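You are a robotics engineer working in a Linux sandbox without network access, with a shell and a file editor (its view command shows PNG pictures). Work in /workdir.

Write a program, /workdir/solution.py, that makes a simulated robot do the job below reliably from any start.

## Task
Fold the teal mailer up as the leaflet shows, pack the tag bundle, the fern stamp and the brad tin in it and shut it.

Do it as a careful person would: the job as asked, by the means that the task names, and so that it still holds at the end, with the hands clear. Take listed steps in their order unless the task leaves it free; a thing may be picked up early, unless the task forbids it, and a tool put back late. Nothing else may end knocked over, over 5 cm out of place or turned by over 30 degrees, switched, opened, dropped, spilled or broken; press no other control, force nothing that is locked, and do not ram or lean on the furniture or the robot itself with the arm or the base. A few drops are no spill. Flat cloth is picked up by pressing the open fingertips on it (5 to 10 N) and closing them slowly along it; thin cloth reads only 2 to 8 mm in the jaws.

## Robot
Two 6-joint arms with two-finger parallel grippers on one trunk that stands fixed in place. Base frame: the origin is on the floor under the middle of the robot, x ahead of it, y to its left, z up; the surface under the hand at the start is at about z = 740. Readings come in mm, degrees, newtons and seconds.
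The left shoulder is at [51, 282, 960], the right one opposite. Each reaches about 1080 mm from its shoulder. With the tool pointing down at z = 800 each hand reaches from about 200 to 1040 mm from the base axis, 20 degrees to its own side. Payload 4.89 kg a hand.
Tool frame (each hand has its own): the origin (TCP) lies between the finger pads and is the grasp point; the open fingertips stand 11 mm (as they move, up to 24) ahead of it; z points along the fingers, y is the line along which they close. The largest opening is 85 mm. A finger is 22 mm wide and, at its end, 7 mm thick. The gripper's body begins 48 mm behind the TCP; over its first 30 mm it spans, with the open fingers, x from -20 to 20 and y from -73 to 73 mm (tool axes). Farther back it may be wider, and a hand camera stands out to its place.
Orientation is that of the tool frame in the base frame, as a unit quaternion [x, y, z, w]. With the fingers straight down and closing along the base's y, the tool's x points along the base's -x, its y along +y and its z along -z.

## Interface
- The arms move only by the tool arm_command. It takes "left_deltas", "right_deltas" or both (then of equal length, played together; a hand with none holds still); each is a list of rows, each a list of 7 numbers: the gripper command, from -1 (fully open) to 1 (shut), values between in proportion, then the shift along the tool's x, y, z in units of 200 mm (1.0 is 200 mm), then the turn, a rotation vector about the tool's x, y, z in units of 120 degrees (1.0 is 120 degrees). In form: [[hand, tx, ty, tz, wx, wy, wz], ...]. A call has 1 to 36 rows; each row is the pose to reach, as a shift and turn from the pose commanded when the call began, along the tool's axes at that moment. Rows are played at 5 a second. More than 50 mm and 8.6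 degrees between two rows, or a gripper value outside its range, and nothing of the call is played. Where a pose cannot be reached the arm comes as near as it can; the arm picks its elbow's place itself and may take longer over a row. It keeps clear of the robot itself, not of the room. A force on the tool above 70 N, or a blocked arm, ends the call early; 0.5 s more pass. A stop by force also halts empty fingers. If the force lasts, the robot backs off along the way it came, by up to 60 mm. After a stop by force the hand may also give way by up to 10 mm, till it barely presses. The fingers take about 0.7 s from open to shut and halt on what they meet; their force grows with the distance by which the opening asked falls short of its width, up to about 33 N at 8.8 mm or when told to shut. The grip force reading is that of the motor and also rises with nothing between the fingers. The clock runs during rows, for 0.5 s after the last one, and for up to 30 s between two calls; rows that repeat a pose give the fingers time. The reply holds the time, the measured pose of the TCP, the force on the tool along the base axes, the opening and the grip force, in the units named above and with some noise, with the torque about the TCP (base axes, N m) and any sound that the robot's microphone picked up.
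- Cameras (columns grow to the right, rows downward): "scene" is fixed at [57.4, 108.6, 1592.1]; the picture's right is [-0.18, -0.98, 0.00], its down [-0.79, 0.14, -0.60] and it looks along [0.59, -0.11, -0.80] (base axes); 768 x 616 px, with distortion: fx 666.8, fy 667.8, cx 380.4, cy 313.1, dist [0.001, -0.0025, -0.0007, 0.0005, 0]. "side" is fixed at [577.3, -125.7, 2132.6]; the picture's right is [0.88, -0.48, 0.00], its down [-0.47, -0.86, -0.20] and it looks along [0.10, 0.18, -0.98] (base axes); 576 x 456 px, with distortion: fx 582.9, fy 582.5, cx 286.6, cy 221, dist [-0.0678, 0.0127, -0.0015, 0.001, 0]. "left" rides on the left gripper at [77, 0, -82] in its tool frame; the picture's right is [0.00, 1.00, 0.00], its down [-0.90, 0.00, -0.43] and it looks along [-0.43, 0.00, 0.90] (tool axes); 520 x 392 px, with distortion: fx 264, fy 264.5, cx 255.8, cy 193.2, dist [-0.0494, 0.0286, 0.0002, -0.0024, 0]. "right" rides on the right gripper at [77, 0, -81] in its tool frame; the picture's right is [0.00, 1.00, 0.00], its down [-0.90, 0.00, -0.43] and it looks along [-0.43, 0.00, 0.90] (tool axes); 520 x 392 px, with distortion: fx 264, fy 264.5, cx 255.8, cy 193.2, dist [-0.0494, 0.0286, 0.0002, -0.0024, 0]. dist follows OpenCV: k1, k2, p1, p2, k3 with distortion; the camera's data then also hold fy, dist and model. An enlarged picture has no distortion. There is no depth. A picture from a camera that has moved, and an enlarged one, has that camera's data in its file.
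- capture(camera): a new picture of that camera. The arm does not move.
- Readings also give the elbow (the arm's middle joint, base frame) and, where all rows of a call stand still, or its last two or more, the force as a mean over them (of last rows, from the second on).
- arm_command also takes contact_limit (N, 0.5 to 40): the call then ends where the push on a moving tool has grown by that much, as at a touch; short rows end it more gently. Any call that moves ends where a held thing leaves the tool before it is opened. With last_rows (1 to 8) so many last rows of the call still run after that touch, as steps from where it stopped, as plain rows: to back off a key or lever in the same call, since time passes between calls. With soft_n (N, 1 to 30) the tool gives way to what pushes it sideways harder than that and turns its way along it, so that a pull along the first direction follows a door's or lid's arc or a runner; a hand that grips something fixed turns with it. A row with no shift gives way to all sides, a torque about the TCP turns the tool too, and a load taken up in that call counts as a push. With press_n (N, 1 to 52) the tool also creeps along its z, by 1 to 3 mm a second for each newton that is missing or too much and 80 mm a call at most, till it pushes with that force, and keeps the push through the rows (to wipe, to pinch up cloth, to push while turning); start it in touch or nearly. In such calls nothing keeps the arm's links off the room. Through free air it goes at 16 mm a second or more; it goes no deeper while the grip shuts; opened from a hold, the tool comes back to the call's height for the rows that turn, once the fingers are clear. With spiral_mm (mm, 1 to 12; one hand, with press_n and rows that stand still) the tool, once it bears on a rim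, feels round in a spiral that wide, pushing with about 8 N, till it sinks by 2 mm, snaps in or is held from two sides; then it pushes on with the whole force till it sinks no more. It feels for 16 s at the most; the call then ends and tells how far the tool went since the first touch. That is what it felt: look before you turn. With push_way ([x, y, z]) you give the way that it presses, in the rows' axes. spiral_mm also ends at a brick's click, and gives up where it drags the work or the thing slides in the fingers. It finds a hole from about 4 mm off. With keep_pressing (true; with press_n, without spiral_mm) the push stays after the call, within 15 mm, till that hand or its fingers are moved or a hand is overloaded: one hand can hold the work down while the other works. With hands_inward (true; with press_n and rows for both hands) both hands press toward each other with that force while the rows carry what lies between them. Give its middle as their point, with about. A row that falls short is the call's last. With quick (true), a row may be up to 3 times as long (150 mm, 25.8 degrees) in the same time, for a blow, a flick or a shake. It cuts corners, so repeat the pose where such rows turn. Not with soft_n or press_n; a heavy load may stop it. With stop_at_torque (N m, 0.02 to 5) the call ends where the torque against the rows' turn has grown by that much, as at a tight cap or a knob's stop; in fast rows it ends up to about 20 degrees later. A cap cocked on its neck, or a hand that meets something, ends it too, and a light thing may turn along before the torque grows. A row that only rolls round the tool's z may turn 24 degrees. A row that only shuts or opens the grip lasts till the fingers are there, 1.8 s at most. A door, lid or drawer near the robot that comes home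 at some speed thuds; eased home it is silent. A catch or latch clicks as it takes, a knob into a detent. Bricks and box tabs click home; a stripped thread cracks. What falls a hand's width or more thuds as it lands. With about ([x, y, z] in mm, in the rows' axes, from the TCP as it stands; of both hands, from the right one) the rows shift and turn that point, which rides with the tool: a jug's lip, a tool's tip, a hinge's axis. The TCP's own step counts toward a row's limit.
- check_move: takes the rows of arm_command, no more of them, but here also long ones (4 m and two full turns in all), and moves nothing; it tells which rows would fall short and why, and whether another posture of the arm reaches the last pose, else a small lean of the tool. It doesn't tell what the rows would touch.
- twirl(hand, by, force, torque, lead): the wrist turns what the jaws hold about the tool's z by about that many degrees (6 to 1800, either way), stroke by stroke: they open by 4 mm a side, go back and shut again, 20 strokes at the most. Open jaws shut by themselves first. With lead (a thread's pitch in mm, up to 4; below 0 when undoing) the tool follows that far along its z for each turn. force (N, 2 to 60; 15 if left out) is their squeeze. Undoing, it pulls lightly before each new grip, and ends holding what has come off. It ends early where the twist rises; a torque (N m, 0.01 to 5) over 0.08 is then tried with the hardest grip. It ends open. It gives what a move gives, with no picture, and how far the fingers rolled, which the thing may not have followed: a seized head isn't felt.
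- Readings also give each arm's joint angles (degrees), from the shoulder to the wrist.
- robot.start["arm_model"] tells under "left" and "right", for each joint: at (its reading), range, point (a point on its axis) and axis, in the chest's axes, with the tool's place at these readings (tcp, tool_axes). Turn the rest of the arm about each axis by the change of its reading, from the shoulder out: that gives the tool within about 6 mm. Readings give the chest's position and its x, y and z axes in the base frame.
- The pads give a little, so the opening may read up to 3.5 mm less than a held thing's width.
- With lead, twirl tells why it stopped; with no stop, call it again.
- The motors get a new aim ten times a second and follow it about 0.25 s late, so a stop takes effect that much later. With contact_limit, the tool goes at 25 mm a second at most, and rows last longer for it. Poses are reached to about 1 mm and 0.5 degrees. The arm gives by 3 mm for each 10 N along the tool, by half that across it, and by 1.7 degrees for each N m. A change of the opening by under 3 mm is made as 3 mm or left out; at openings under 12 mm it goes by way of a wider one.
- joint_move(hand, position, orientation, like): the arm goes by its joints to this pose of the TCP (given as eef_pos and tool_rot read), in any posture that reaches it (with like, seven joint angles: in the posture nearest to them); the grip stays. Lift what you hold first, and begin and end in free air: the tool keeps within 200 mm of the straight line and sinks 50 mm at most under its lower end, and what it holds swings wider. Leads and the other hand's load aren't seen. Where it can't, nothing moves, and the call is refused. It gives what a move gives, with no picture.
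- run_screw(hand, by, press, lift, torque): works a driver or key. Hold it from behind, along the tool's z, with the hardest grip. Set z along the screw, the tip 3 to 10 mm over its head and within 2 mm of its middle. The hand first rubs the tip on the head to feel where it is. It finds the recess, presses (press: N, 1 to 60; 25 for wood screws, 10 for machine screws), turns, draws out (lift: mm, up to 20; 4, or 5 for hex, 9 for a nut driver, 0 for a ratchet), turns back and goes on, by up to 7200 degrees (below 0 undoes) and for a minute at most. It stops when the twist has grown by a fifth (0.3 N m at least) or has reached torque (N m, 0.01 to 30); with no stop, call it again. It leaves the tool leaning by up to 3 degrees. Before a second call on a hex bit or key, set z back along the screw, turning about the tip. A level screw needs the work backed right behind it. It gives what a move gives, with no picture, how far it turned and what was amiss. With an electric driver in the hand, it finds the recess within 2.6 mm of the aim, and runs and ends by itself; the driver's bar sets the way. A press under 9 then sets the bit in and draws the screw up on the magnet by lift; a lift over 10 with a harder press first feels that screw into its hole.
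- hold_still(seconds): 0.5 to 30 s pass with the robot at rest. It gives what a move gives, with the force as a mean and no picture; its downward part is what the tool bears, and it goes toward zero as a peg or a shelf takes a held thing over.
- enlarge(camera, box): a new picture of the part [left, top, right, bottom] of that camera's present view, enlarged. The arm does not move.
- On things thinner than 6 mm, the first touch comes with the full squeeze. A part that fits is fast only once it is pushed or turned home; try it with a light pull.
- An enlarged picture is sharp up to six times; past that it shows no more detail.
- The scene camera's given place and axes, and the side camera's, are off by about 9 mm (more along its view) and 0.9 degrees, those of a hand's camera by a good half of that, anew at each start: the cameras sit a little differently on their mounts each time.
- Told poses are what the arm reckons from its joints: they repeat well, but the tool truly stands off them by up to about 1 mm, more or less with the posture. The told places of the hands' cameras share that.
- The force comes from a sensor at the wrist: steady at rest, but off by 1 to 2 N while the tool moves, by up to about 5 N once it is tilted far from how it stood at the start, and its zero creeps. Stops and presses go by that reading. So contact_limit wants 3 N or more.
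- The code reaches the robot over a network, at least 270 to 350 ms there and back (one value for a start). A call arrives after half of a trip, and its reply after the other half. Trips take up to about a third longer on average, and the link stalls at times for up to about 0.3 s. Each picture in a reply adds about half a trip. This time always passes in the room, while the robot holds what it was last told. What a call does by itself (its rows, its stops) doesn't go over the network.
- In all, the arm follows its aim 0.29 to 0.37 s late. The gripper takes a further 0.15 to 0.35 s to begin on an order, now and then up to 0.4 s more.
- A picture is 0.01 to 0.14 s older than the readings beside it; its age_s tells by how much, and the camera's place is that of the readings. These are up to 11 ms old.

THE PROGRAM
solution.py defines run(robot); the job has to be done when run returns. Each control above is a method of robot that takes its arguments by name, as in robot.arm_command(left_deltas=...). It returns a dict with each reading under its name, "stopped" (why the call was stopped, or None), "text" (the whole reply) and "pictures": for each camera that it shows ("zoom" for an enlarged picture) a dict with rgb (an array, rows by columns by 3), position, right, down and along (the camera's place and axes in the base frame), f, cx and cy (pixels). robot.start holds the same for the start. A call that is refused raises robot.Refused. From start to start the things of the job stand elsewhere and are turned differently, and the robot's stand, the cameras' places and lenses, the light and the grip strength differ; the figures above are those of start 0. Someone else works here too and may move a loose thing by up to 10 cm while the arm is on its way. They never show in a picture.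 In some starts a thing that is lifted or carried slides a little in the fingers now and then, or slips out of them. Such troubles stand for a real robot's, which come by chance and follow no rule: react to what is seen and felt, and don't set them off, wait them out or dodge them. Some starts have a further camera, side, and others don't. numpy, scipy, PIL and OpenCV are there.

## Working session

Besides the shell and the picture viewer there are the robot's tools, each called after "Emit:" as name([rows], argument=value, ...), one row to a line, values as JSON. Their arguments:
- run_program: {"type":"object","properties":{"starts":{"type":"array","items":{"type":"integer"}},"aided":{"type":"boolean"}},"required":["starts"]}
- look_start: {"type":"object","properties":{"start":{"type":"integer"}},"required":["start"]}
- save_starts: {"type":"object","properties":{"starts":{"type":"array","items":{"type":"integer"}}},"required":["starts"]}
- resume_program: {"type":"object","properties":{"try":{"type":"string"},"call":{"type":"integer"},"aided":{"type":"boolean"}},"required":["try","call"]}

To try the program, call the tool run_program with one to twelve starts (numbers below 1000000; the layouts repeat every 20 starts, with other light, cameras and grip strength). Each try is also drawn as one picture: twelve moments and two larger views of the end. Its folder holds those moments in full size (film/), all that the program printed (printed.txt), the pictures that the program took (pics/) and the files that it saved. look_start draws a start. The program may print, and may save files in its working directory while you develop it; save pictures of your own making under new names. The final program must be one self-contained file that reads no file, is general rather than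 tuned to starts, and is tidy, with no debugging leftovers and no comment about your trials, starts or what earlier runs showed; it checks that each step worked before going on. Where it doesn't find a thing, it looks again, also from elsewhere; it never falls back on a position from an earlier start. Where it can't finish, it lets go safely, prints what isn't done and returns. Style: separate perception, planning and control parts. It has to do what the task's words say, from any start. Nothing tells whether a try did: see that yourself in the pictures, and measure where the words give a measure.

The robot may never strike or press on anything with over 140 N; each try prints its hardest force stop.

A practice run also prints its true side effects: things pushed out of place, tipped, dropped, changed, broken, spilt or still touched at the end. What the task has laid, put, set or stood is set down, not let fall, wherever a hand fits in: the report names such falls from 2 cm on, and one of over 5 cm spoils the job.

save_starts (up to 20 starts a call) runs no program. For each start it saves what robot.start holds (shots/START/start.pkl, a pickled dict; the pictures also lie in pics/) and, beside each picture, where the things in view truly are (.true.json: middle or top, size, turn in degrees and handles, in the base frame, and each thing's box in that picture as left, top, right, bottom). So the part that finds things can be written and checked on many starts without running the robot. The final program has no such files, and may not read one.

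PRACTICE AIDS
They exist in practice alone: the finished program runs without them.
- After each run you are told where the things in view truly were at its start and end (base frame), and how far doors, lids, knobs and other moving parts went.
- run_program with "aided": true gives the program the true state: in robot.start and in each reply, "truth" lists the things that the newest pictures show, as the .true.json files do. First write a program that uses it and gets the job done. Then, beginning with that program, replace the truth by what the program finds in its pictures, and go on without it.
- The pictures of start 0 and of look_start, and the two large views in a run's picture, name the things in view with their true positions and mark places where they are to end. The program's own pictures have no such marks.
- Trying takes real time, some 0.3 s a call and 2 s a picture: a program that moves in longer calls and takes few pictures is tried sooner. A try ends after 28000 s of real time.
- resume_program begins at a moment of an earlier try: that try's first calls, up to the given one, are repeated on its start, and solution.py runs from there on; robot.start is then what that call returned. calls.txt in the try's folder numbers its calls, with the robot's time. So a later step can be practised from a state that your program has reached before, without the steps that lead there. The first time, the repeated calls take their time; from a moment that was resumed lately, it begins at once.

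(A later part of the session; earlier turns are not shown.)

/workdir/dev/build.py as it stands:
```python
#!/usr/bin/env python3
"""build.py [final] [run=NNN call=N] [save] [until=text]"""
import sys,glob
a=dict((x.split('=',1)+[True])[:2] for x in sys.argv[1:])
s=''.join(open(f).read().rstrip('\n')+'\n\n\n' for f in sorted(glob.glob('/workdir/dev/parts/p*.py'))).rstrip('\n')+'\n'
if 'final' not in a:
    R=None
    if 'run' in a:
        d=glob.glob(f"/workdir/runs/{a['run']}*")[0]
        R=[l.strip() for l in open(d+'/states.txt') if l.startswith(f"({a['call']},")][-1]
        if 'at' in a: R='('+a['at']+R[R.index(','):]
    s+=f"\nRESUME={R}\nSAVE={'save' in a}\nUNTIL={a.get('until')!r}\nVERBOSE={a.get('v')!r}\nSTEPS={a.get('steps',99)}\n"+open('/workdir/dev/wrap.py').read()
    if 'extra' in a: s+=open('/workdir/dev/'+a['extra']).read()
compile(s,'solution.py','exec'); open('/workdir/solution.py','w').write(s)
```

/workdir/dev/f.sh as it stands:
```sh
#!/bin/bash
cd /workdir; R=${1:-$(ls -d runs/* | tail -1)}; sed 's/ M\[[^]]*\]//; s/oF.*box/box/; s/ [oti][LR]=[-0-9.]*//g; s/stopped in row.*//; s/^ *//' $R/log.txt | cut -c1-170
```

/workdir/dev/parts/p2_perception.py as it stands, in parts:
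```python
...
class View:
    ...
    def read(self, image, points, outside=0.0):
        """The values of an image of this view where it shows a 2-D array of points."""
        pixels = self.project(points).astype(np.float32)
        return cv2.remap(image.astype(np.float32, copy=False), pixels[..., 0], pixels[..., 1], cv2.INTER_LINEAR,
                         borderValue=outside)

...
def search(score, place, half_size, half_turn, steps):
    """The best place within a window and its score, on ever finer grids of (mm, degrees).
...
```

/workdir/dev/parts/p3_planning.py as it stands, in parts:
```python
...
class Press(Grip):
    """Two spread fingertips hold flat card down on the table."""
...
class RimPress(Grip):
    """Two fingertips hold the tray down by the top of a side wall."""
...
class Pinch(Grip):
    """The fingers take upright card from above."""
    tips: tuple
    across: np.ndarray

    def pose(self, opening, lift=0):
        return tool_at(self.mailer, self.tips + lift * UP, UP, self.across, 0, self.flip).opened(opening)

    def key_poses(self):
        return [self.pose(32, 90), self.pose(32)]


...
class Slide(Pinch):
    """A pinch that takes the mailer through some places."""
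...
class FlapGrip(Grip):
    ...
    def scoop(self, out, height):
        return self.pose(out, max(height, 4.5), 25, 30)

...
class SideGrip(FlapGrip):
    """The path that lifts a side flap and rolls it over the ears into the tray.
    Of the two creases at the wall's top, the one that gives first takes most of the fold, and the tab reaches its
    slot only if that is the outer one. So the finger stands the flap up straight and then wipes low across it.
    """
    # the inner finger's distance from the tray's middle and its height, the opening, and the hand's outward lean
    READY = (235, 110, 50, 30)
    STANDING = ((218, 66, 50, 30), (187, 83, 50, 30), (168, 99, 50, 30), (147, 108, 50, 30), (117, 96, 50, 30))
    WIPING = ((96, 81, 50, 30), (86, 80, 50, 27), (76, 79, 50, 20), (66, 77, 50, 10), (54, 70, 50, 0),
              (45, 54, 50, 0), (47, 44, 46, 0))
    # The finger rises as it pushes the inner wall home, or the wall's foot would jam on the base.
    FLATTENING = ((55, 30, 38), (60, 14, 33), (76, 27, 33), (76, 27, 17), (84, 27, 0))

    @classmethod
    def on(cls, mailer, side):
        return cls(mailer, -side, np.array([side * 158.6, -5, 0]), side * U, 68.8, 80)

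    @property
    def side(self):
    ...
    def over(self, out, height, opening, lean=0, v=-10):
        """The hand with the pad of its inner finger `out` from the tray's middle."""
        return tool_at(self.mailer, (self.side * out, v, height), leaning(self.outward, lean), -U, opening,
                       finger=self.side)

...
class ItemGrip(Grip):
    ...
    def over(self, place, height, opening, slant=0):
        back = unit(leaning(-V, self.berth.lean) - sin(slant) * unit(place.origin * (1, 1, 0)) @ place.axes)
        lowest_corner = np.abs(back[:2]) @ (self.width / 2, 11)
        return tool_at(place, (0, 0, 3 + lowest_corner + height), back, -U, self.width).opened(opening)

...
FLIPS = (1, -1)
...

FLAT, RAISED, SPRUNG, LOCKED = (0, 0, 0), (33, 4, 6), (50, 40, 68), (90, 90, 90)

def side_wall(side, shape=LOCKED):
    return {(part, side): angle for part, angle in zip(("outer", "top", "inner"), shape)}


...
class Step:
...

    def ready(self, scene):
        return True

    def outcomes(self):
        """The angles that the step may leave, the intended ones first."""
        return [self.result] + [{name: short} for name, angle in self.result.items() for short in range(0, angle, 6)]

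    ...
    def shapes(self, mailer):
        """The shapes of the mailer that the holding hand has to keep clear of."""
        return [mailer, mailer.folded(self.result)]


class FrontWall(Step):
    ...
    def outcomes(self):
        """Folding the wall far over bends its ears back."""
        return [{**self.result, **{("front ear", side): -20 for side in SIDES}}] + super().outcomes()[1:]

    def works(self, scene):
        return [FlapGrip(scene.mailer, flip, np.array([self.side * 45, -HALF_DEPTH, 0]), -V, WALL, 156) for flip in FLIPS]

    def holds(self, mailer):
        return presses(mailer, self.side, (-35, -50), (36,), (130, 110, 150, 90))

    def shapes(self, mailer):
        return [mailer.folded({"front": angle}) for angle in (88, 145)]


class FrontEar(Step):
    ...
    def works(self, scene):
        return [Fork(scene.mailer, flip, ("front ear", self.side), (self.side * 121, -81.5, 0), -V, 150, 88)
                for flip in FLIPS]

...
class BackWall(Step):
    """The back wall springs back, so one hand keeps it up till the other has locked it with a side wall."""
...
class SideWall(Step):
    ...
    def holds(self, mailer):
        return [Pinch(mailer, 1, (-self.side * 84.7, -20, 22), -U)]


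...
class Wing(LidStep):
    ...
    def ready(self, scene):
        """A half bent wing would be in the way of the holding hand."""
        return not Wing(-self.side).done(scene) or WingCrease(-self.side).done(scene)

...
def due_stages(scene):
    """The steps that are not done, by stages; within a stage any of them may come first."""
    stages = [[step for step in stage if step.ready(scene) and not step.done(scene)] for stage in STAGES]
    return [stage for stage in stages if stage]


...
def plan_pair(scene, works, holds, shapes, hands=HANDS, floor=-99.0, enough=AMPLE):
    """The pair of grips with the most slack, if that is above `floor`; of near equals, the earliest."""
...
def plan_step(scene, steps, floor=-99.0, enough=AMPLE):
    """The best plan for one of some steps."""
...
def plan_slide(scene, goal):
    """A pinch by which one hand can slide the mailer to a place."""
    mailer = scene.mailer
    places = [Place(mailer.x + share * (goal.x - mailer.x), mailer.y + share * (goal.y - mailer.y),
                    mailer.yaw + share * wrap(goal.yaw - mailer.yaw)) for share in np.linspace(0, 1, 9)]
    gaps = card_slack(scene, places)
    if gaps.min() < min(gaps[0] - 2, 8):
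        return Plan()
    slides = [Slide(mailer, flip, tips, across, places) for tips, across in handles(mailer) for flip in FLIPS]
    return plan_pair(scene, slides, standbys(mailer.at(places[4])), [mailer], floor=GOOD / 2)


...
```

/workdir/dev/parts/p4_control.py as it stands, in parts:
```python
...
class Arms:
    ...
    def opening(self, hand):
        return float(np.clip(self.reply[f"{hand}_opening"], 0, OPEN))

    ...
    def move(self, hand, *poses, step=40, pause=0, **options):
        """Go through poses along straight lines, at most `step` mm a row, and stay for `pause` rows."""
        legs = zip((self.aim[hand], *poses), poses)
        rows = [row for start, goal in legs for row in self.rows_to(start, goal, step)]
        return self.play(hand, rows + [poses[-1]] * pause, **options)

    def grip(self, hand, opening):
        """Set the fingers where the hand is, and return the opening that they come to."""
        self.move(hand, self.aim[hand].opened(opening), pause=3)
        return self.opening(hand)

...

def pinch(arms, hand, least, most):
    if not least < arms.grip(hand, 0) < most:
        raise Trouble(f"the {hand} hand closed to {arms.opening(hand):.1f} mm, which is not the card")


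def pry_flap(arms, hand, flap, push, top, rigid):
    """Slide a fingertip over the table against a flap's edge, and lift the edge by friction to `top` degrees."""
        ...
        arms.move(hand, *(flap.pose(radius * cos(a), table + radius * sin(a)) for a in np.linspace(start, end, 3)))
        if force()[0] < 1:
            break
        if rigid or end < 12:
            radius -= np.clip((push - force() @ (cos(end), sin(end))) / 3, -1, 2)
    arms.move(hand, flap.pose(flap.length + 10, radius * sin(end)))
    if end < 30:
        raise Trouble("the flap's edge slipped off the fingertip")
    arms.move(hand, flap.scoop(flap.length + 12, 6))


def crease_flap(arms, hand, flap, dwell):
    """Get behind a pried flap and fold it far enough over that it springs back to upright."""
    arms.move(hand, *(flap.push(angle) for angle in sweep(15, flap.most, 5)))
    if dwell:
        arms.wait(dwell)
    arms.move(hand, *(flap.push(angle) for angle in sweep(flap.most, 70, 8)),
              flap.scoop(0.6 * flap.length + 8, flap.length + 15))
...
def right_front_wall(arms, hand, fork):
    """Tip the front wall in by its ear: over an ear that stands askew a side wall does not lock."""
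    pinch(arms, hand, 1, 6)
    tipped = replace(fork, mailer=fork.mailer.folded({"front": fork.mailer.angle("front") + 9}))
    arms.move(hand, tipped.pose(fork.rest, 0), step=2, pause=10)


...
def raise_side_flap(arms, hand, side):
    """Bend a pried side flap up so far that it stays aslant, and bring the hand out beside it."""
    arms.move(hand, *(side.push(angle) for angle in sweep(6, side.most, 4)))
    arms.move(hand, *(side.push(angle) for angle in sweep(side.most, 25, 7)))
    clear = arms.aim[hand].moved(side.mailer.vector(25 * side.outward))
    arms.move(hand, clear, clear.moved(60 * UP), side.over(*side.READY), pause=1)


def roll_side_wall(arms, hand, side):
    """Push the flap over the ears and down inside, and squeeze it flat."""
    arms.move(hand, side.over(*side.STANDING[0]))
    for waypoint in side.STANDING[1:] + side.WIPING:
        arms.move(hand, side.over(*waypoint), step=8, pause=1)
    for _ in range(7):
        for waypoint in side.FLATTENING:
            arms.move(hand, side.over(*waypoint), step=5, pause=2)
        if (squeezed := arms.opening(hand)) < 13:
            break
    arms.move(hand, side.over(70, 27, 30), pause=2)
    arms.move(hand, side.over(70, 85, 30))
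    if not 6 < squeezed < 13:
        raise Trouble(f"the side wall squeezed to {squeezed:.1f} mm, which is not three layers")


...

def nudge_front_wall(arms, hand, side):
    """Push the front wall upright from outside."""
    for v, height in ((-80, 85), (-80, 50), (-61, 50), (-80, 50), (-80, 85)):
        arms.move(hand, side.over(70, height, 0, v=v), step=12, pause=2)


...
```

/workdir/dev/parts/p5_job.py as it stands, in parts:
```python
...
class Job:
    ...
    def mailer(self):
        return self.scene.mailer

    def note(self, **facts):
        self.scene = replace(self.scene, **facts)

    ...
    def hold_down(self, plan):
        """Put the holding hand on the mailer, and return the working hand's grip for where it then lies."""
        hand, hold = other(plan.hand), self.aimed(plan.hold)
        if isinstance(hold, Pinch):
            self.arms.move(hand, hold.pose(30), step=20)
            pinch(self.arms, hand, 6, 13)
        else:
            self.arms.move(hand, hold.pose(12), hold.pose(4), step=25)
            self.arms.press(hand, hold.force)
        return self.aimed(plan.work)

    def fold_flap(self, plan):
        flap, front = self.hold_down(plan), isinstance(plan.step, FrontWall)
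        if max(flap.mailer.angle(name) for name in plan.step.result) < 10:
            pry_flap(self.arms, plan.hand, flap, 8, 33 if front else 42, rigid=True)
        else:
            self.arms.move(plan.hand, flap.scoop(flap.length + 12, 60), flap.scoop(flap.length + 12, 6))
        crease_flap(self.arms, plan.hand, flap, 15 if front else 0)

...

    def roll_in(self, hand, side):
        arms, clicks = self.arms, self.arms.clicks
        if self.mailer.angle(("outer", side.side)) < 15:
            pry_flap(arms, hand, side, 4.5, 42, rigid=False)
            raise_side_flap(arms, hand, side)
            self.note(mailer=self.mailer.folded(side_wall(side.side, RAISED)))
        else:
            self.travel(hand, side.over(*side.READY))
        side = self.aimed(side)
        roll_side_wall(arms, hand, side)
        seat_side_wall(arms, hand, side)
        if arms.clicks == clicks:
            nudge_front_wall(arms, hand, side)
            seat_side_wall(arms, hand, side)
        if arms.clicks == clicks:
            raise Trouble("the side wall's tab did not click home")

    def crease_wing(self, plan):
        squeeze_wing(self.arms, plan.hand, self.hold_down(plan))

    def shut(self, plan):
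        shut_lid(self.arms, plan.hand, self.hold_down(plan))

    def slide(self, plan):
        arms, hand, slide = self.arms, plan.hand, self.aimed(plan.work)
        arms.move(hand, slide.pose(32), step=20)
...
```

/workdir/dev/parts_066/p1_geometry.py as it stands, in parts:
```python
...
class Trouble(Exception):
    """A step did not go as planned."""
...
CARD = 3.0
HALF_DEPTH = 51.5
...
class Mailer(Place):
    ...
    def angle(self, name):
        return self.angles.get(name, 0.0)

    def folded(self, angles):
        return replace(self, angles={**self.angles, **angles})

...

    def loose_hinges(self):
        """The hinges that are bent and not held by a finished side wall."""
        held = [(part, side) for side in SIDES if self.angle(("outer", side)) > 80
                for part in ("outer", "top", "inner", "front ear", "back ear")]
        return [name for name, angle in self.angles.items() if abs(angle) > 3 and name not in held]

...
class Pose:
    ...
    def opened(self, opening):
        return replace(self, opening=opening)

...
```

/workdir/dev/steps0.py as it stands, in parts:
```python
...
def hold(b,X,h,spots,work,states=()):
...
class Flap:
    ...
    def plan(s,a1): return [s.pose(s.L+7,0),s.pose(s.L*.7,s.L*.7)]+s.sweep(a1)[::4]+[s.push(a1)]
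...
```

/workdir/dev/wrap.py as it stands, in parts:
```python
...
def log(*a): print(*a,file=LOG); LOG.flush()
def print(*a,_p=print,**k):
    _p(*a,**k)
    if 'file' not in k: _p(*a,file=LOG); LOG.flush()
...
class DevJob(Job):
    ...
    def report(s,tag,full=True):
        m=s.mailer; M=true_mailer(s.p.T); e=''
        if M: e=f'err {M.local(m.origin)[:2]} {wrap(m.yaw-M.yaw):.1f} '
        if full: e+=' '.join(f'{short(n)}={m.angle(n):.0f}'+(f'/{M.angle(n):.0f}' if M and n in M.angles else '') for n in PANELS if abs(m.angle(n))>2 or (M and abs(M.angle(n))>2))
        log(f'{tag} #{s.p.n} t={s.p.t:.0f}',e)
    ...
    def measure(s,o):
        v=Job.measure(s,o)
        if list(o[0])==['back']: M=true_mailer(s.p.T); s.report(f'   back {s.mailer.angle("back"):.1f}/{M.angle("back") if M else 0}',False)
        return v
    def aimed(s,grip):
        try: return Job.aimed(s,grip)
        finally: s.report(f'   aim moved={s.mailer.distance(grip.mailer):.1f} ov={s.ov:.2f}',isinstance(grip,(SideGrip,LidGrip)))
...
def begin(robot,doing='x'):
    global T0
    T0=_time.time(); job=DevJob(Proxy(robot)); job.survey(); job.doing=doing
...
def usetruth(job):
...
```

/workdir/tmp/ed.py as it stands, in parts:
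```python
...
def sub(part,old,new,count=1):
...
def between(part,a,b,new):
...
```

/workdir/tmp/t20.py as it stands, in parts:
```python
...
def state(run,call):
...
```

```bash
cd /workdir; cat tmp/ed.py; cp -r dev/parts dev/parts_078; python3 - <<'E'
import sys; sys.path.insert(0,'tmp')
from ed import *
sub(3,'''    # The finger rises as it pushes''','''    # A wall that has sprung open again is stood up by the outer finger.
    RIGHTING = ((110, 110, 70, 30), (92, 84, 70, 30), (65, 88, 70, 30), (52, 86, 70, 25), (38, 74, 70, 12), *WIPING[-2:])
    # The finger rises as it pushes''')
between(4,'def roll_side_wall','def nudge_front_wall','''def roll_side_wall(arms, hand, side, path):
    """Push the flap over the ears and down inside, and squeeze it flat; returns whether three layers lie together.

    The fingers push down as they let go, or the tab might spring back over its slot.
    """
    arms.move(hand, side.over(*path[0]))
    for waypoint in path[1:]:
        arms.move(hand, side.over(*waypoint), step=8, pause=1)
    for _ in range(7):
        for waypoint in side.FLATTENING:
            arms.move(hand, side.over(*waypoint), step=5, pause=2)
        if (squeezed := arms.opening(hand)) < 13:
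            arms.move(hand, side.over(84, 19, 0), step=3, pause=1)
            break
    arms.move(hand, side.over(70, 20, 30), pause=2)
    arms.move(hand, side.over(70, 85, 30))
    return 6 < squeezed < 13


def seat_side_wall(arms, hand, side):
    """Press on the wall's top, so that its tab goes into the slot."""
    arms.move(hand, side.over(83, 85, 0), side.over(83, 85, 0), side.over(83, 76, 0))
    for height in (69, 65, 85):
        arms.move(hand, side.over(83, height, 0), pause=1)


''')
sub(4,'''    arms.move(hand, flap.scoop(flap.length + 12, 6))


def crease_flap''','''    arms.move(hand, flap.scoop(flap.length + 12, 6))


def reach_under(arms, hand, flap):
    """Bring a fingertip to the table beyond a flap that is off it already."""
    arms.move(hand, flap.scoop(flap.length + 12, 60), flap.scoop(flap.length + 12, 6))


def crease_flap''')
sub(5,'''            self.arms.move(plan.hand, flap.scoop(flap.length + 12, 60), flap.scoop(flap.length + 12, 6))
''','''            reach_under(self.arms, plan.hand, flap)
''')
between(5,'    def roll_in','    def crease_wing','''    def roll_in(self, hand, side):
        """Roll a side wall in from however it stands, till its tab clicks."""
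        arms, clicks = self.arms, self.arms.clicks
        for attempt in range(5):
            path = side.RIGHTING
            if not self.mailer.rolled(side.side):
                if self.mailer.angle(("outer", side.side)) < 10:
                    pry_flap(arms, hand, side, 4.5, 42, rigid=False)
                else:
                    reach_under(arms, hand, side)
                raise_side_flap(arms, hand, side)
                self.note(mailer=self.mailer.folded(side_wall(side.side, RAISED)))
                side, path = self.aimed(side), side.STANDING + side.WIPING
            if roll_side_wall(arms, hand, side, path):
                seat_side_wall(arms, hand, side)
            if arms.clicks > clicks:
                return
            if attempt:
                nudge_front_wall(arms, hand, side)
            arms.move(hand, side.over(*side.RIGHTING[0]), side.over(*side.READY), pause=1)
            self.measure(SideWall(side.side).outcomes())
            side = replace(side, mailer=self.mailer)
        raise Trouble("the side wall's tab did not click home")

''')
sub(1,'''    def loose_hinges''','''    def rolled(self, side):
        """Whether a side wall has been rolled over the ears, be it locked or sprung open again."""
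        return self.angle(("top", side)) + self.angle(("inner", side)) > 60

    def loose_hinges''')
sub(3,'''FLAT, RAISED, SPRUNG, LOCKED = (0, 0, 0), (33, 4, 6), (50, 40, 68), (90, 90, 90)''','''FLAT, RAISED, SPRUNG, LOCKED = (0, 0, 0), (33, 4, 6), (50, 48, 64), (90, 90, 90)''')
E
cat > dev/x6.py <<'E'

def run(robot):
    job=begin(robot,'wall'); usetruth(job); arms=job.arms; hand='right'; side=SideGrip.on(job.mailer,1)
    arms.aim['left']=arms.aim['left'].opened(0)
    arms.move(hand, side.over(*side.RIGHTING[0]), side.over(*side.READY), pause=1)
    job.note(mailer=job.mailer.folded(side_wall(1,RAISED)))
    job.measure(SideWall(side.side).outcomes()); job.report('m')
    job.roll_in(hand,replace(side,mailer=job.mailer))
E
python3 dev/build.py run=066_start58 call=210 at=313 v=wall extra=x6.py
```

```text
import glob
def sub(part,old,new,count=1):
    f=glob.glob(f'/workdir/dev/parts/p{part}_*.py')[0] if isinstance(part,int) else part
    s=open(f).read()
    assert s.count(old)==count,(s.count(old),old[:80])
    open(f,'w').write(s.replace(old,new))
def between(part,a,b,new):
    f=glob.glob(f'/workdir/dev/parts/p{part}_*.py')[0]
    s=open(f).read(); assert s.count(a)==1,(s.count(a),a); i=s.index(a); j=s.index(b,i+len(a)) if b else len(s)
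    open(f,'w').write(s[:i]+new+s[j:])
```

Emit:
resume_program(try="074_start58", call=313, aided=true)

```text
start 58: the program ran to its end; ended at 855 s after 28 calls; force stops 0; side effects: swap box is still touched; swap box left back ear is still touched; swap box left side is still touched; picture: runs/079_start58/film.png
truly, at the start (base frame, mm): teal mailer middle [414.0, 156.0, 741.0], turned -40.0 degrees; tag bundle middle [813.0, -110.0, 748.0], turned -41.0 degrees; teal mailer inside top [416.0, 159.0, 743.0], turned -40.0 degrees; fern stamp middle [630.0, -90.0, 748.0], turned 35.0 degrees; brad tin middle [676.0, -146.0, 748.0], turned -135.0 degrees; teal mailer tuck flap middle [574.0, 345.0, 741.0], turned to -0.0 degrees (shut 90.0, open 0.0); teal mailer right lid wing middle [600.0, 219.0, 741.0], turned to 0.0 degrees (shut 90.0, open 0.0); teal mailer lid middle [523.0, 285.0, 741.0], turned to -0.0 degrees (shut 90.0, open 0.0); teal mailer right inner wall middle [562.0, 30.0, 741.0], turned to -0.0 degrees (shut 90.0, open 0.0); teal mailer back wall middle [469.0, 221.0, 741.0], turned to -0.0 degrees (shut 90.0, open 0.0); teal mailer right back ear middle [550.0, 150.0, 741.0], turned to 0.0 degrees (shut 90.0, open 0.0); teal mailer left lid wing middle [445.0, 350.0, 741.0], turned to 0.0 degrees (shut 90.0, open 0.0); teal mailer right wall top middle [535.0, 53.0, 741.0], turned to -0.0 degrees (shut 90.0, open 0.0); teal mailer left back ear middle [386.0, 289.0, 741.0], turned to 0.0 degrees (shut 90.0, open 0.0); teal mailer right front ear middle [442.0, 23.0, 741.0], turned to -0.0 degrees (shut 90.0, open 0.0); teal mailer right outer wall middle [507.0, 77.0, 741.0], turned to -0.0 degrees (shut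 90.0, open 0.0)
truly, at the end (base frame, mm): teal mailer middle [533.0, 203.0, 742.0], turned -40.0 degrees; tag bundle middle [813.0, -110.0, 748.0], turned -41.0 degrees; teal mailer inside top [536.0, 206.0, 743.0], turned -40.0 degrees; fern stamp middle [630.0, -90.0, 748.0], turned 35.0 degrees; brad tin middle [676.0, -146.0, 748.0], turned -135.0 degrees; teal mailer left back ear middle [486.0, 279.0, 774.0], turned to 90.3 degrees (shut 90.0, open 0.0); teal mailer right wall top middle [599.0, 149.0, 809.0], turned to 87.0 degrees (shut 90.0, open 0.0); teal mailer left front ear middle [448.0, 235.0, 774.0], turned to 87.0 degrees (shut 90.0, open 0.0); teal mailer left outer wall middle [439.0, 280.0, 742.0], turned to 0.2 degrees (shut 90.0, open 0.0); teal mailer right lid wing middle [645.0, 179.0, 858.0], turned to -1.2 degrees (shut 90.0, open 0.0); teal mailer right inner wall middle [596.0, 151.0, 777.0], turned to 92.4 degrees (shut 90.0, open 0.0); teal mailer right outer wall middle [601.0, 146.0, 776.0], turned to 89.6 degrees (shut 90.0, open 0.0); teal mailer right front ear middle [580.0, 126.0, 774.0], turned to 89.5 degrees (shut 90.0, open 0.0); teal mailer left wall top middle [411.0, 304.0, 742.0], turned to -0.1 degrees (shut 90.0, open 0.0); teal mailer back wall middle [566.0, 243.0, 775.0], turned to 89.4 degrees (shut 90.0, open 0.0); teal mailer left lid wing middle [488.0, 308.0, 858.0], turned to 0.0 degrees (shut 90.0, open 0.0)
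truly, parts that move: teal mailer tuck flap turns from 90 (shut) to 0 (open) degrees: -0 at the start, -0 to -0 on the way, -0 at the end; teal mailer right lid wing turns from 90 (shut) to 0 (open) degrees: 0 at the start, -1.2 to 0 on the way, -1.2 at the end; teal mailer lid turns from 90 (shut) to 0 (open) degrees: -0 at the start, -0.3 to -0 on the way, -0.3 at the end; teal mailer right inner wall turns from 90 (shut) to 0 (open) degrees: -0 at the start, -0 to 110.4 on the way, 92.4 at the end; teal mailer back wall turns from 90 (shut) to 0 (open) degrees: -0 at the start, -0 to 89.5 on the way, 89.4 at the end; teal mailer right back ear turns from 90 (shut) to 0 (open) degrees: 0 at the start, 0 to 89.1 on the way, 89.1 at the end; teal mailer left lid wing turns from 90 (shut) to 0 (open) degrees: 0 at the start, 0 to 0 on the way, 0 at the end; teal mailer right wall top turns from 90 (shut) to 0 (open) degrees: -0 at the start, -0 to 87 on the way, 87 at the end
```

```bash
cd /workdir; dev/f.sh
```

```text
.318 r [257.5 -11.   97.6] o50.4 F[0.3 0.3 2.6] box[ 0.  -0.1]0.0 F=90.0 B=89.5 feL=87.0 beL=90.4 feR=87.6 beR=89.1 wR=-1.2
m #322 t=819 err [-0.1  1. ] 0.4 F=90/90 B=90/90 feL=87/87 beL=90/90 feR=88/88 beR=89/89/51/56/63
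.323 r [140.8 -10.4  92.6] o70.3 F[0.5 0.4 2.5] box[ 0.2 -1.1]-0.4 
.324 r [122.4 -10.6  66.7] o70.3 F[ 0.5 -0.3  2.8] box[ 0.2 -1.1]-0.4 
.325 r [ 96.4 -10.6  72. ] o70.8 F[ 2.6 -1.6  4.5] box[ 0.1 -1. ]-0.4
.326 r [ 85.3 -10.2  72.1] o70.3 F[ 1.5 -0.6  2.3] box[-0.1 -0.8]-0.4
.327 r [73.  -9.9 67.3] o70.3 F[1.4 0.3 1.1] box[-0.1 -0.8]-0.4
.328 r [ 70.5 -10.4  54.5] o50.7 F[ 1.2 -0.2  1.5] box[ 0.1 -1. ]-0.4 feR=89.1
.329 r [ 70.5 -11.   44.3] o45.1 F[ 1.5 -0.1  1.3] box[ 0.1 -1. ]-0.4
.330 r [ 74.5 -11.   30.1] o38.4 F[ 0.1 -0.6  1.2] box[ 0.2 -1.1]-0.4 footR=(47.4,17.7|87.5,68.8,78.8)
.331 r [ 77.1 -10.5  14.3] o33.6 F[-0.7 -0.6  1.3] box[ 0.2 -1.1]-0.4 footR=(59.2,9.9|88.5,73.7,86.1)
.332 r [ 91.5 -10.9  26.3] o34.4 F[-4.3 -0.  -1.1] box[ 0.1 -1. ]-0.4 footR=(72.3,5.9|89.3,74.7,97.1)
.333 r [ 84.3 -10.5  27. ] o18.5 F[-2.8  0.1  0.6] box[ 0.2 -1.1]-0.4  footR=(72.4,5.9|89.3,74.4,97.5)
.334 r [ 85.2 -10.5  27.2] o9.2 F[3.1 0.1 2. ] box[ 0.2 -1.1]-0.4 footR=(81.8,5.6|90.2,69.7,110.4)
.335 r [ 85.2 -10.5  27.1] o9.2 F[ 1.5 -5.  16.8] box[ 0.2 -1.1]-0.4 footR=(81.8,5.5|90.1,70.1,110.0)
.336 r [ 85.5 -10.9  19.9] o30.5 F[ 0.6 -0.6  0.7] box[ 0.2 -1.1]-0.4 footR=(80.6,5.0|89.8,75.4,103.8)
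.337 r [ 85.4 -10.6  85.4] o30.5 F[ 0.7 -0.6  0.6] box[ 0.2 -1.1]-0.4  footR=(80.6,4.9|89.7,75.8,103.4)
.338 r [ 83.6 -11.2  75.9] o0.0 F[ 0.3 -0.5  1.6] box[ 0.2 -1.1]-0.4  footR=(80.7,4.9|89.7,76.1,103.2)
#339 heard: click
.339 r [ 83.4 -11.2  70.8] o0.0 F[ 0.1 -1.4  4.8] box[ 0.2 -1.1]-0.4 footR=(80.6,4.3|89.6,81.5,97.8)
.340 r [ 83.5 -11.   70.2] o0.0 F[ 0.2 -5.4 11.6] box[ 0.1 -1. ]-0.4 footR=(80.6,3.6|89.6,86.9,92.5)
.341 r [ 83.7 -10.4  85.3] o0.0 F[ 0.4 -0.3  0.2] box[ 0.1 -1. ]-0.4  footR=(80.6,3.6|89.6,87.0,92.4)
```

```bash
cd /workdir; cat tmp/t20.py; cat tmp/t52.py; grep -n "^(324" runs/074_start58/states.txt | cut -c1-400
```

```text
exec(open('/workdir/dev/load.py').read())
def state(run,call):
    d=glob.glob(f'/workdir/runs/{run}*')[0]
    _,t,l,m,a,i,p,mo=eval([l for l in open(d+'/states.txt') if l.startswith(f'({call},')][-1])
    return Scene(Place(*t),Place(*l),Mailer(*m,a),{k:Lying(*v[:3],ITEMS[k].faces[(*v,0)[3]]) for k,v in i.items()},{k:p[k] if isinstance(p,dict) and len(p[k])==2 else ITEMS[k].berths[0].spot for k in p}),{k:np.array(v) for k,v in mo.items()}
def views_at(run,call,mounts,n=4):
    d=glob.glob(f'/workdir/runs/{run}*')[0]; V_=[];T={}
    for c in range(call-n+1,call+1):
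        if not os.path.exists(f'{d}/c{c:04d}.pkl'): continue
        r=pickle.load(open(f'{d}/c{c:04d}.pkl','rb'))
        for cam,p in r['pictures'].items(): V_.append(View(cam,p,balls_of(r),mounts))
        t=r.get('truth',[]); t=t['things'] if isinstance(t,dict) else t
        T.update({x['name']:x for x in t})
    return V_,T
def short(n): return n[0].upper() if isinstance(n,str) else ''.join(w[0] for w in n[0].split())+'LR'[n[1]>0]
def cmp(m,M): return f"err {M.local(m.origin)[:2]} {wrap(m.yaw-M.yaw):.2f} "+' '.join(f'{short(n)}={m.angle(n):.0f}/{M.angles.get(n,np.nan):.0f}' for n in m.angles if abs(m.angle(n))>2)
exec(open('/workdir/tmp/t20.py').read())
for d in sorted(glob.glob('/workdir/runs/06[06]*')):
    m=re.search(r'^raise the back.*?(slack \S+)\] #(\d+)',open(d+'/log.txt').read(),re.M)
    sc=state(d.split('/')[-1],int(m.group(2)))[0]; print(d[-2:],m.group(1),round(plan_step(sc,due_stages(sc)[0]).slack),end=' | ')
1:(324, (685.5, 123.58, -45.0), (836.5, -7.42, -49.0), (533.88, 202.28, -39.43), {('back ear', 1): 90.4, 'front': 90.2, ('front ear', -1): 86.5, ('front ear', 1): 86.8, ('back ear', -1): 90.2, 'back': 44.5, ('outer', 1): 51.2, ('top', 1): 41.4, ('inner', 1): 69.5}, {'tag bundle': (810.4, -109.8, -40.0, 0), 'fern stamp': (629.0, -89.92, 36.0, 0), 'brad tin': (675.0, -146.42, -45.0, 0)}, {}, {'left'
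```

```bash
cd /workdir; cat dev/load.py | head -30; python3 dev/build.py final; cat > tmp/t53.py <<'E'
exec(open('/workdir/tmp/t20.py').read())
for d in sorted(glob.glob('/workdir/runs/066*')):
    m=re.search(r'^raise the back.*?(slack \S+)\] #(\d+)',open(d+'/log.txt').read(),re.M)
    sc=state(d.split('/')[-1],int(m.group(2)))[0]; p=plan_step(sc,due_stages(sc)[0]); s=p.step.side
    M=sc.mailer.folded({'back':44,**side_wall(s,SPRUNG)}); sc=replace(sc,mailer=M); st=BackWall(s)
    out=[]
    for name,holds in dict(
        pinch=[Pinch(M,f,(s*u,-HALF_DEPTH,38),V) for f in FLIPS for u in (50,65)],
        press=[Press(M,f,(s*u,v),90+s*(az-90),l) for f in FLIPS for u in (20,35) for v in (-15,0,15) for az in (0,-30,-60,30) for l in (10,20,35)],
        rim=[RimPress(M,-s,s)]).items():
        q=plan_pair(sc,st.works(sc),holds,st.shapes(M),[p.hand]); out.append(f'{name} {q.slack:.0f}')
    print(d[-2:],round(p.slack),s,p.hand,out)
E
OMP_NUM_THREADS=1 python3 tmp/t53.py
```

```text
import glob,pickle,json,time,sys,os
for f in sorted(glob.glob('/workdir/dev/parts/p*.py')): exec(compile(open(f).read(),f,'exec'))
np.set_printoptions(precision=2,suppress=True,linewidth=200)
def start(n): return pickle.load(open(f'/workdir/shots/{n}/start.pkl','rb'))
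def truth(n):
    T={}
    for c in ('left','right','side','scene'):
        f=f'/workdir/shots/{n}/pics/000_{c}.true.json'
        if os.path.exists(f): T.update({x['name']:x for x in json.load(open(f))['things']})
    return T
def balls_of(r):
    return np.vstack([body_balls(h,np.delete(np.array([r[h+'_joint angles']],float),2,1),[min(85,r[h+'_opening'])])[0] for h in HANDS])
def truemailer(T):
    A=[];B=[]
    ref={'teal mailer':(0,0),'teal mailer front wall':(0,-51.5),'teal mailer back wall':(0,51.5),'teal mailer left outer wall':(-88.2,0),'teal mailer right outer wall':(88.2,0)}
    flat=all(abs(t.get('now',0))<1 for t in T.values())
    if flat: ref.update({'teal mailer lid':(0,118.5),'teal mailer tuck flap':(0,218.3),'teal mailer left inner wall':(-162.1,0),'teal mailer right inner wall':(162.1,0),'teal mailer left wall top':(-155.2,0),'teal mailer right wall top':(155.2,0)})
    for k,p in ref.items():
        if k in T: A.append(p); B.append(T[k].get('pivot',T[k]['centre'])[:2])
    A=np.array(A,float);B=np.array(B,float)
    ax=[np.degrees(np.arctan2(T[k]['axis'][1],T[k]['axis'][0]))+d for k,d in (('teal mailer back wall',0),('teal mailer front wall',180),('teal mailer left outer wall',-90),('teal mailer right outer wall',90)) if k in T]
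    if 'teal mailer' in T: ax.append(T['teal mailer']['yaw'])
    yaw=ax[0]+np.mean([wrap(a-ax[0]) for a in ax])
    if len(A)>3:
        a=A-A.mean(0);b=B-B.mean(0); y2=np.degrees(np.arctan2((a[:,0]*b[:,1]-a[:,1]*b[:,0]).sum(),(a*b).sum())); yaw+=wrap(y2-yaw)*(0.9 if flat else 0.6)
    c=(B-A@turn(UP,yaw)[:2,:2].T).mean(0)
    N={'front wall':'front','back wall':'back','lid':'lid','tuck flap':'tuck'}
    for s,n in ((-1,'left'),(1,'right')): N.update({n+' front ear':('front ear',s),n+' back ear':('back ear',s),n+' lid wing':('wing',s),n+' outer wall':('outer',s),n+' wall top':('top',s),n+' inner wall':('inner',s)})
    return Mailer(c[0],c[1],yaw,{v:T['teal mailer '+k]['now'] for k,v in N.items() if 'teal mailer '+k in T})
def overlay(view,mailer,scale=2,matches=None):
52 28 1 left ['pinch 30', 'press -10', 'rim 30']
53 28 1 left ['pinch 30', 'press -10', 'rim 30']
54 26 1 left ['pinch 30', 'press -11', 'rim 30']
55 28 1 left ['pinch 22', 'press -12', 'rim 30']
56 28 1 left ['pinch 30', 'press -13', 'rim 30']
57 26 1 left ['pinch 30', 'press -9', 'rim 30']
58 28 1 left ['pinch 30', 'press -12', 'rim 30']
59 28 1 left ['pinch 30', 'press -11', 'rim 30']
62 28 1 left ['pinch 30', 'press -12', 'rim 30']
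64 18 1 left ['pinch 30', 'press -11', 'rim 30']
68 28 1 left ['pinch 30', 'press -9', 'rim 30']
70 22 1 left ['pinch 30', 'press -10', 'rim 30']
```

```bash
cd /workdir; python3 - <<'E'
import sys; sys.path.insert(0,'tmp')
from ed import *
sub(3,'''    """The fingers take upright card from above."""
    tips: tuple
    across: np.ndarray
''','''    """The fingers take some layers of upright card from above."""
    tips: tuple
    across: np.ndarray
    layers: int
''')
sub(3,'Slide(mailer, flip, tips, across, places)','Slide(mailer, flip, tips, across, 1, places)')
sub(3,'(-self.side * 84.7, -20, 22), -U)]','(-self.side * 84.7, -20, 22), -U, 3)]')
sub(3,'''    def outcomes(self):
        return [self.result] + [{"back": back,''','''    def ready(self, scene):
        """A side flap that has been lifted is in the way of the lever."""
        return scene.mailer.angle(("outer", -self.side)) < 10

    def outcomes(self):
        return [self.result] + [{"back": back,''')
sub(3,'''    def holds(self, mailer):
        return [Press(mailer, flip, (self.side * 135, 0)''','''    def holds(self, mailer):
        if mailer.rolled(self.side):
            return [Pinch(mailer, flip, (self.side * u, -HALF_DEPTH, 38), V, 1) for u in (40, 50) for flip in FLIPS]
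        return [Press(mailer, flip, (self.side * 135, 0)''')
sub(4,'''def pinch(arms, hand, least, most):
    if not least < arms.grip(hand, 0) < most:
''','''def is_card(opening, layers):
    return -2.5 < opening - layers * CARD < 3.5


def pinch(arms, hand, layers=1):
    if not is_card(arms.grip(hand, 0), layers):
''')
sub(4,'pinch(arms, hand, 1, 6)','pinch(arms, hand)',2)
sub(5,'pinch(arms, hand, 1, 6)','pinch(arms, hand)')
sub(5,'pinch(self.arms, hand, 6, 13)','pinch(self.arms, hand, hold.layers)')
sub(4,'''        if (squeezed := arms.opening(hand)) < 13:
''','''        if flat := is_card(arms.opening(hand), 3):
''')
sub(4,'return 6 < squeezed < 13','return flat')
E
python3 dev/build.py run=074_start58 call=324 v=wall until=pack
```

```text
(no output)
```

Emit:
resume_program(try="074_start58", call=324, aided=true)

```text
start 58: the program ran to its end; ended at 1161 s after 143 calls; force stops 0; side effects: none; picture: runs/080_start58/film.png
truly, at the start (base frame, mm): teal mailer middle [414.0, 156.0, 741.0], turned -40.0 degrees; tag bundle middle [813.0, -110.0, 748.0], turned -41.0 degrees; teal mailer inside top [416.0, 159.0, 743.0], turned -40.0 degrees; fern stamp middle [630.0, -90.0, 748.0], turned 35.0 degrees; brad tin middle [676.0, -146.0, 748.0], turned -135.0 degrees; teal mailer tuck flap middle [574.0, 345.0, 741.0], turned to -0.0 degrees (shut 90.0, open 0.0); teal mailer right lid wing middle [600.0, 219.0, 741.0], turned to 0.0 degrees (shut 90.0, open 0.0); teal mailer lid middle [523.0, 285.0, 741.0], turned to -0.0 degrees (shut 90.0, open 0.0); teal mailer right inner wall middle [562.0, 30.0, 741.0], turned to -0.0 degrees (shut 90.0, open 0.0); teal mailer back wall middle [469.0, 221.0, 741.0], turned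 to -0.0 degrees (shut 90.0, open 0.0); teal mailer right back ear middle [550.0, 150.0, 741.0], turned to 0.0 degrees (shut 90.0, open 0.0); teal mailer left lid wing middle [445.0, 350.0, 741.0], turned to 0.0 degrees (shut 90.0, open 0.0); teal mailer right wall top middle [535.0, 53.0, 741.0], turned to -0.0 degrees (shut 90.0, open 0.0); teal mailer left back ear middle [386.0, 289.0, 741.0], turned to 0.0 degrees (shut 90.0, open 0.0); teal mailer right front ear middle [442.0, 23.0, 741.0], turned to -0.0 degrees (shut 90.0, open 0.0); teal mailer right outer wall middle [507.0, 77.0, 741.0], turned to -0.0 degrees (shut 90.0, open 0.0)
truly, at the end (base frame, mm): teal mailer middle [517.0, 171.0, 741.0], turned -80.0 degrees; tag bundle middle [813.0, -110.0, 748.0], turned -41.0 degrees; teal mailer inside top [521.0, 172.0, 743.0], turned -80.0 degrees; fern stamp middle [630.0, -90.0, 748.0], turned 35.0 degrees; brad tin middle [676.0, -146.0, 748.0], turned -135.0 degrees; teal mailer tuck flap middle [570.0, 181.0, 938.0], turned to -0.0 degrees (shut 90.0, open 0.0); teal mailer right lid wing middle [588.0, 81.0, 858.0], turned to -1.0 degrees (shut 90.0, open 0.0); teal mailer left lid wing middle [551.0, 281.0, 858.0], turned to 0.0 degrees (shut 90.0, open 0.0); teal mailer lid middle [569.0, 181.0, 858.0], turned to 0.0 degrees (shut 90.0, open 0.0); teal mailer right wall top middle [533.0, 88.0, 809.0], turned to 85.7 degrees (shut 90.0, open 0.0); teal mailer left wall top middle [502.0, 255.0, 809.0], turned to 89.5 degrees (shut 90.0, open 0.0); teal mailer right inner wall middle [532.0, 91.0, 776.0], turned to 93.6 degrees (shut 90.0, open 0.0); teal mailer right outer wall middle [533.0, 84.0, 775.0], turned to 89.6 degrees (shut 90.0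, open 0.0); teal mailer left outer wall middle [501.0, 258.0, 775.0], turned to 89.6 degrees (shut 90.0, open 0.0); teal mailer left inner wall middle [503.0, 251.0, 776.0], turned to 89.9 degrees (shut 90.0, open 0.0); teal mailer left back ear middle [531.0, 260.0, 774.0], turned to 89.4 degrees (shut 90.0, open 0.0)
truly, parts that move: teal mailer tuck flap turns from 90 (shut) to 0 (open) degrees: -0 at the start, -0 to -0 on the way, -0 at the end; teal mailer right lid wing turns from 90 (shut) to 0 (open) degrees: 0 at the start, -1.2 to 0 on the way, -1 at the end; teal mailer lid turns from 90 (shut) to 0 (open) degrees: -0 at the start, -0 to 0.1 on the way, 0 at the end; teal mailer right inner wall turns from 90 (shut) to 0 (open) degrees: -0 at the start, -0 to 110.2 on the way, 93.6 at the end; teal mailer back wall turns from 90 (shut) to 0 (open) degrees: -0 at the start, -0 to 90.3 on the way, 89.3 at the end; teal mailer right back ear turns from 90 (shut) to 0 (open) degrees: 0 at the start, 0 to 89.8 on the way, 89.4 at the end; teal mailer left lid wing turns from 90 (shut) to 0 (open) degrees: 0 at the start, 0 to 0 on the way, 0 at the end; teal mailer right wall top turns from 90 (shut) to 0 (open) degrees: -0 at the start, -0 to 86.8 on the way, 85.7 at the end
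ENDED Lost('until')
```

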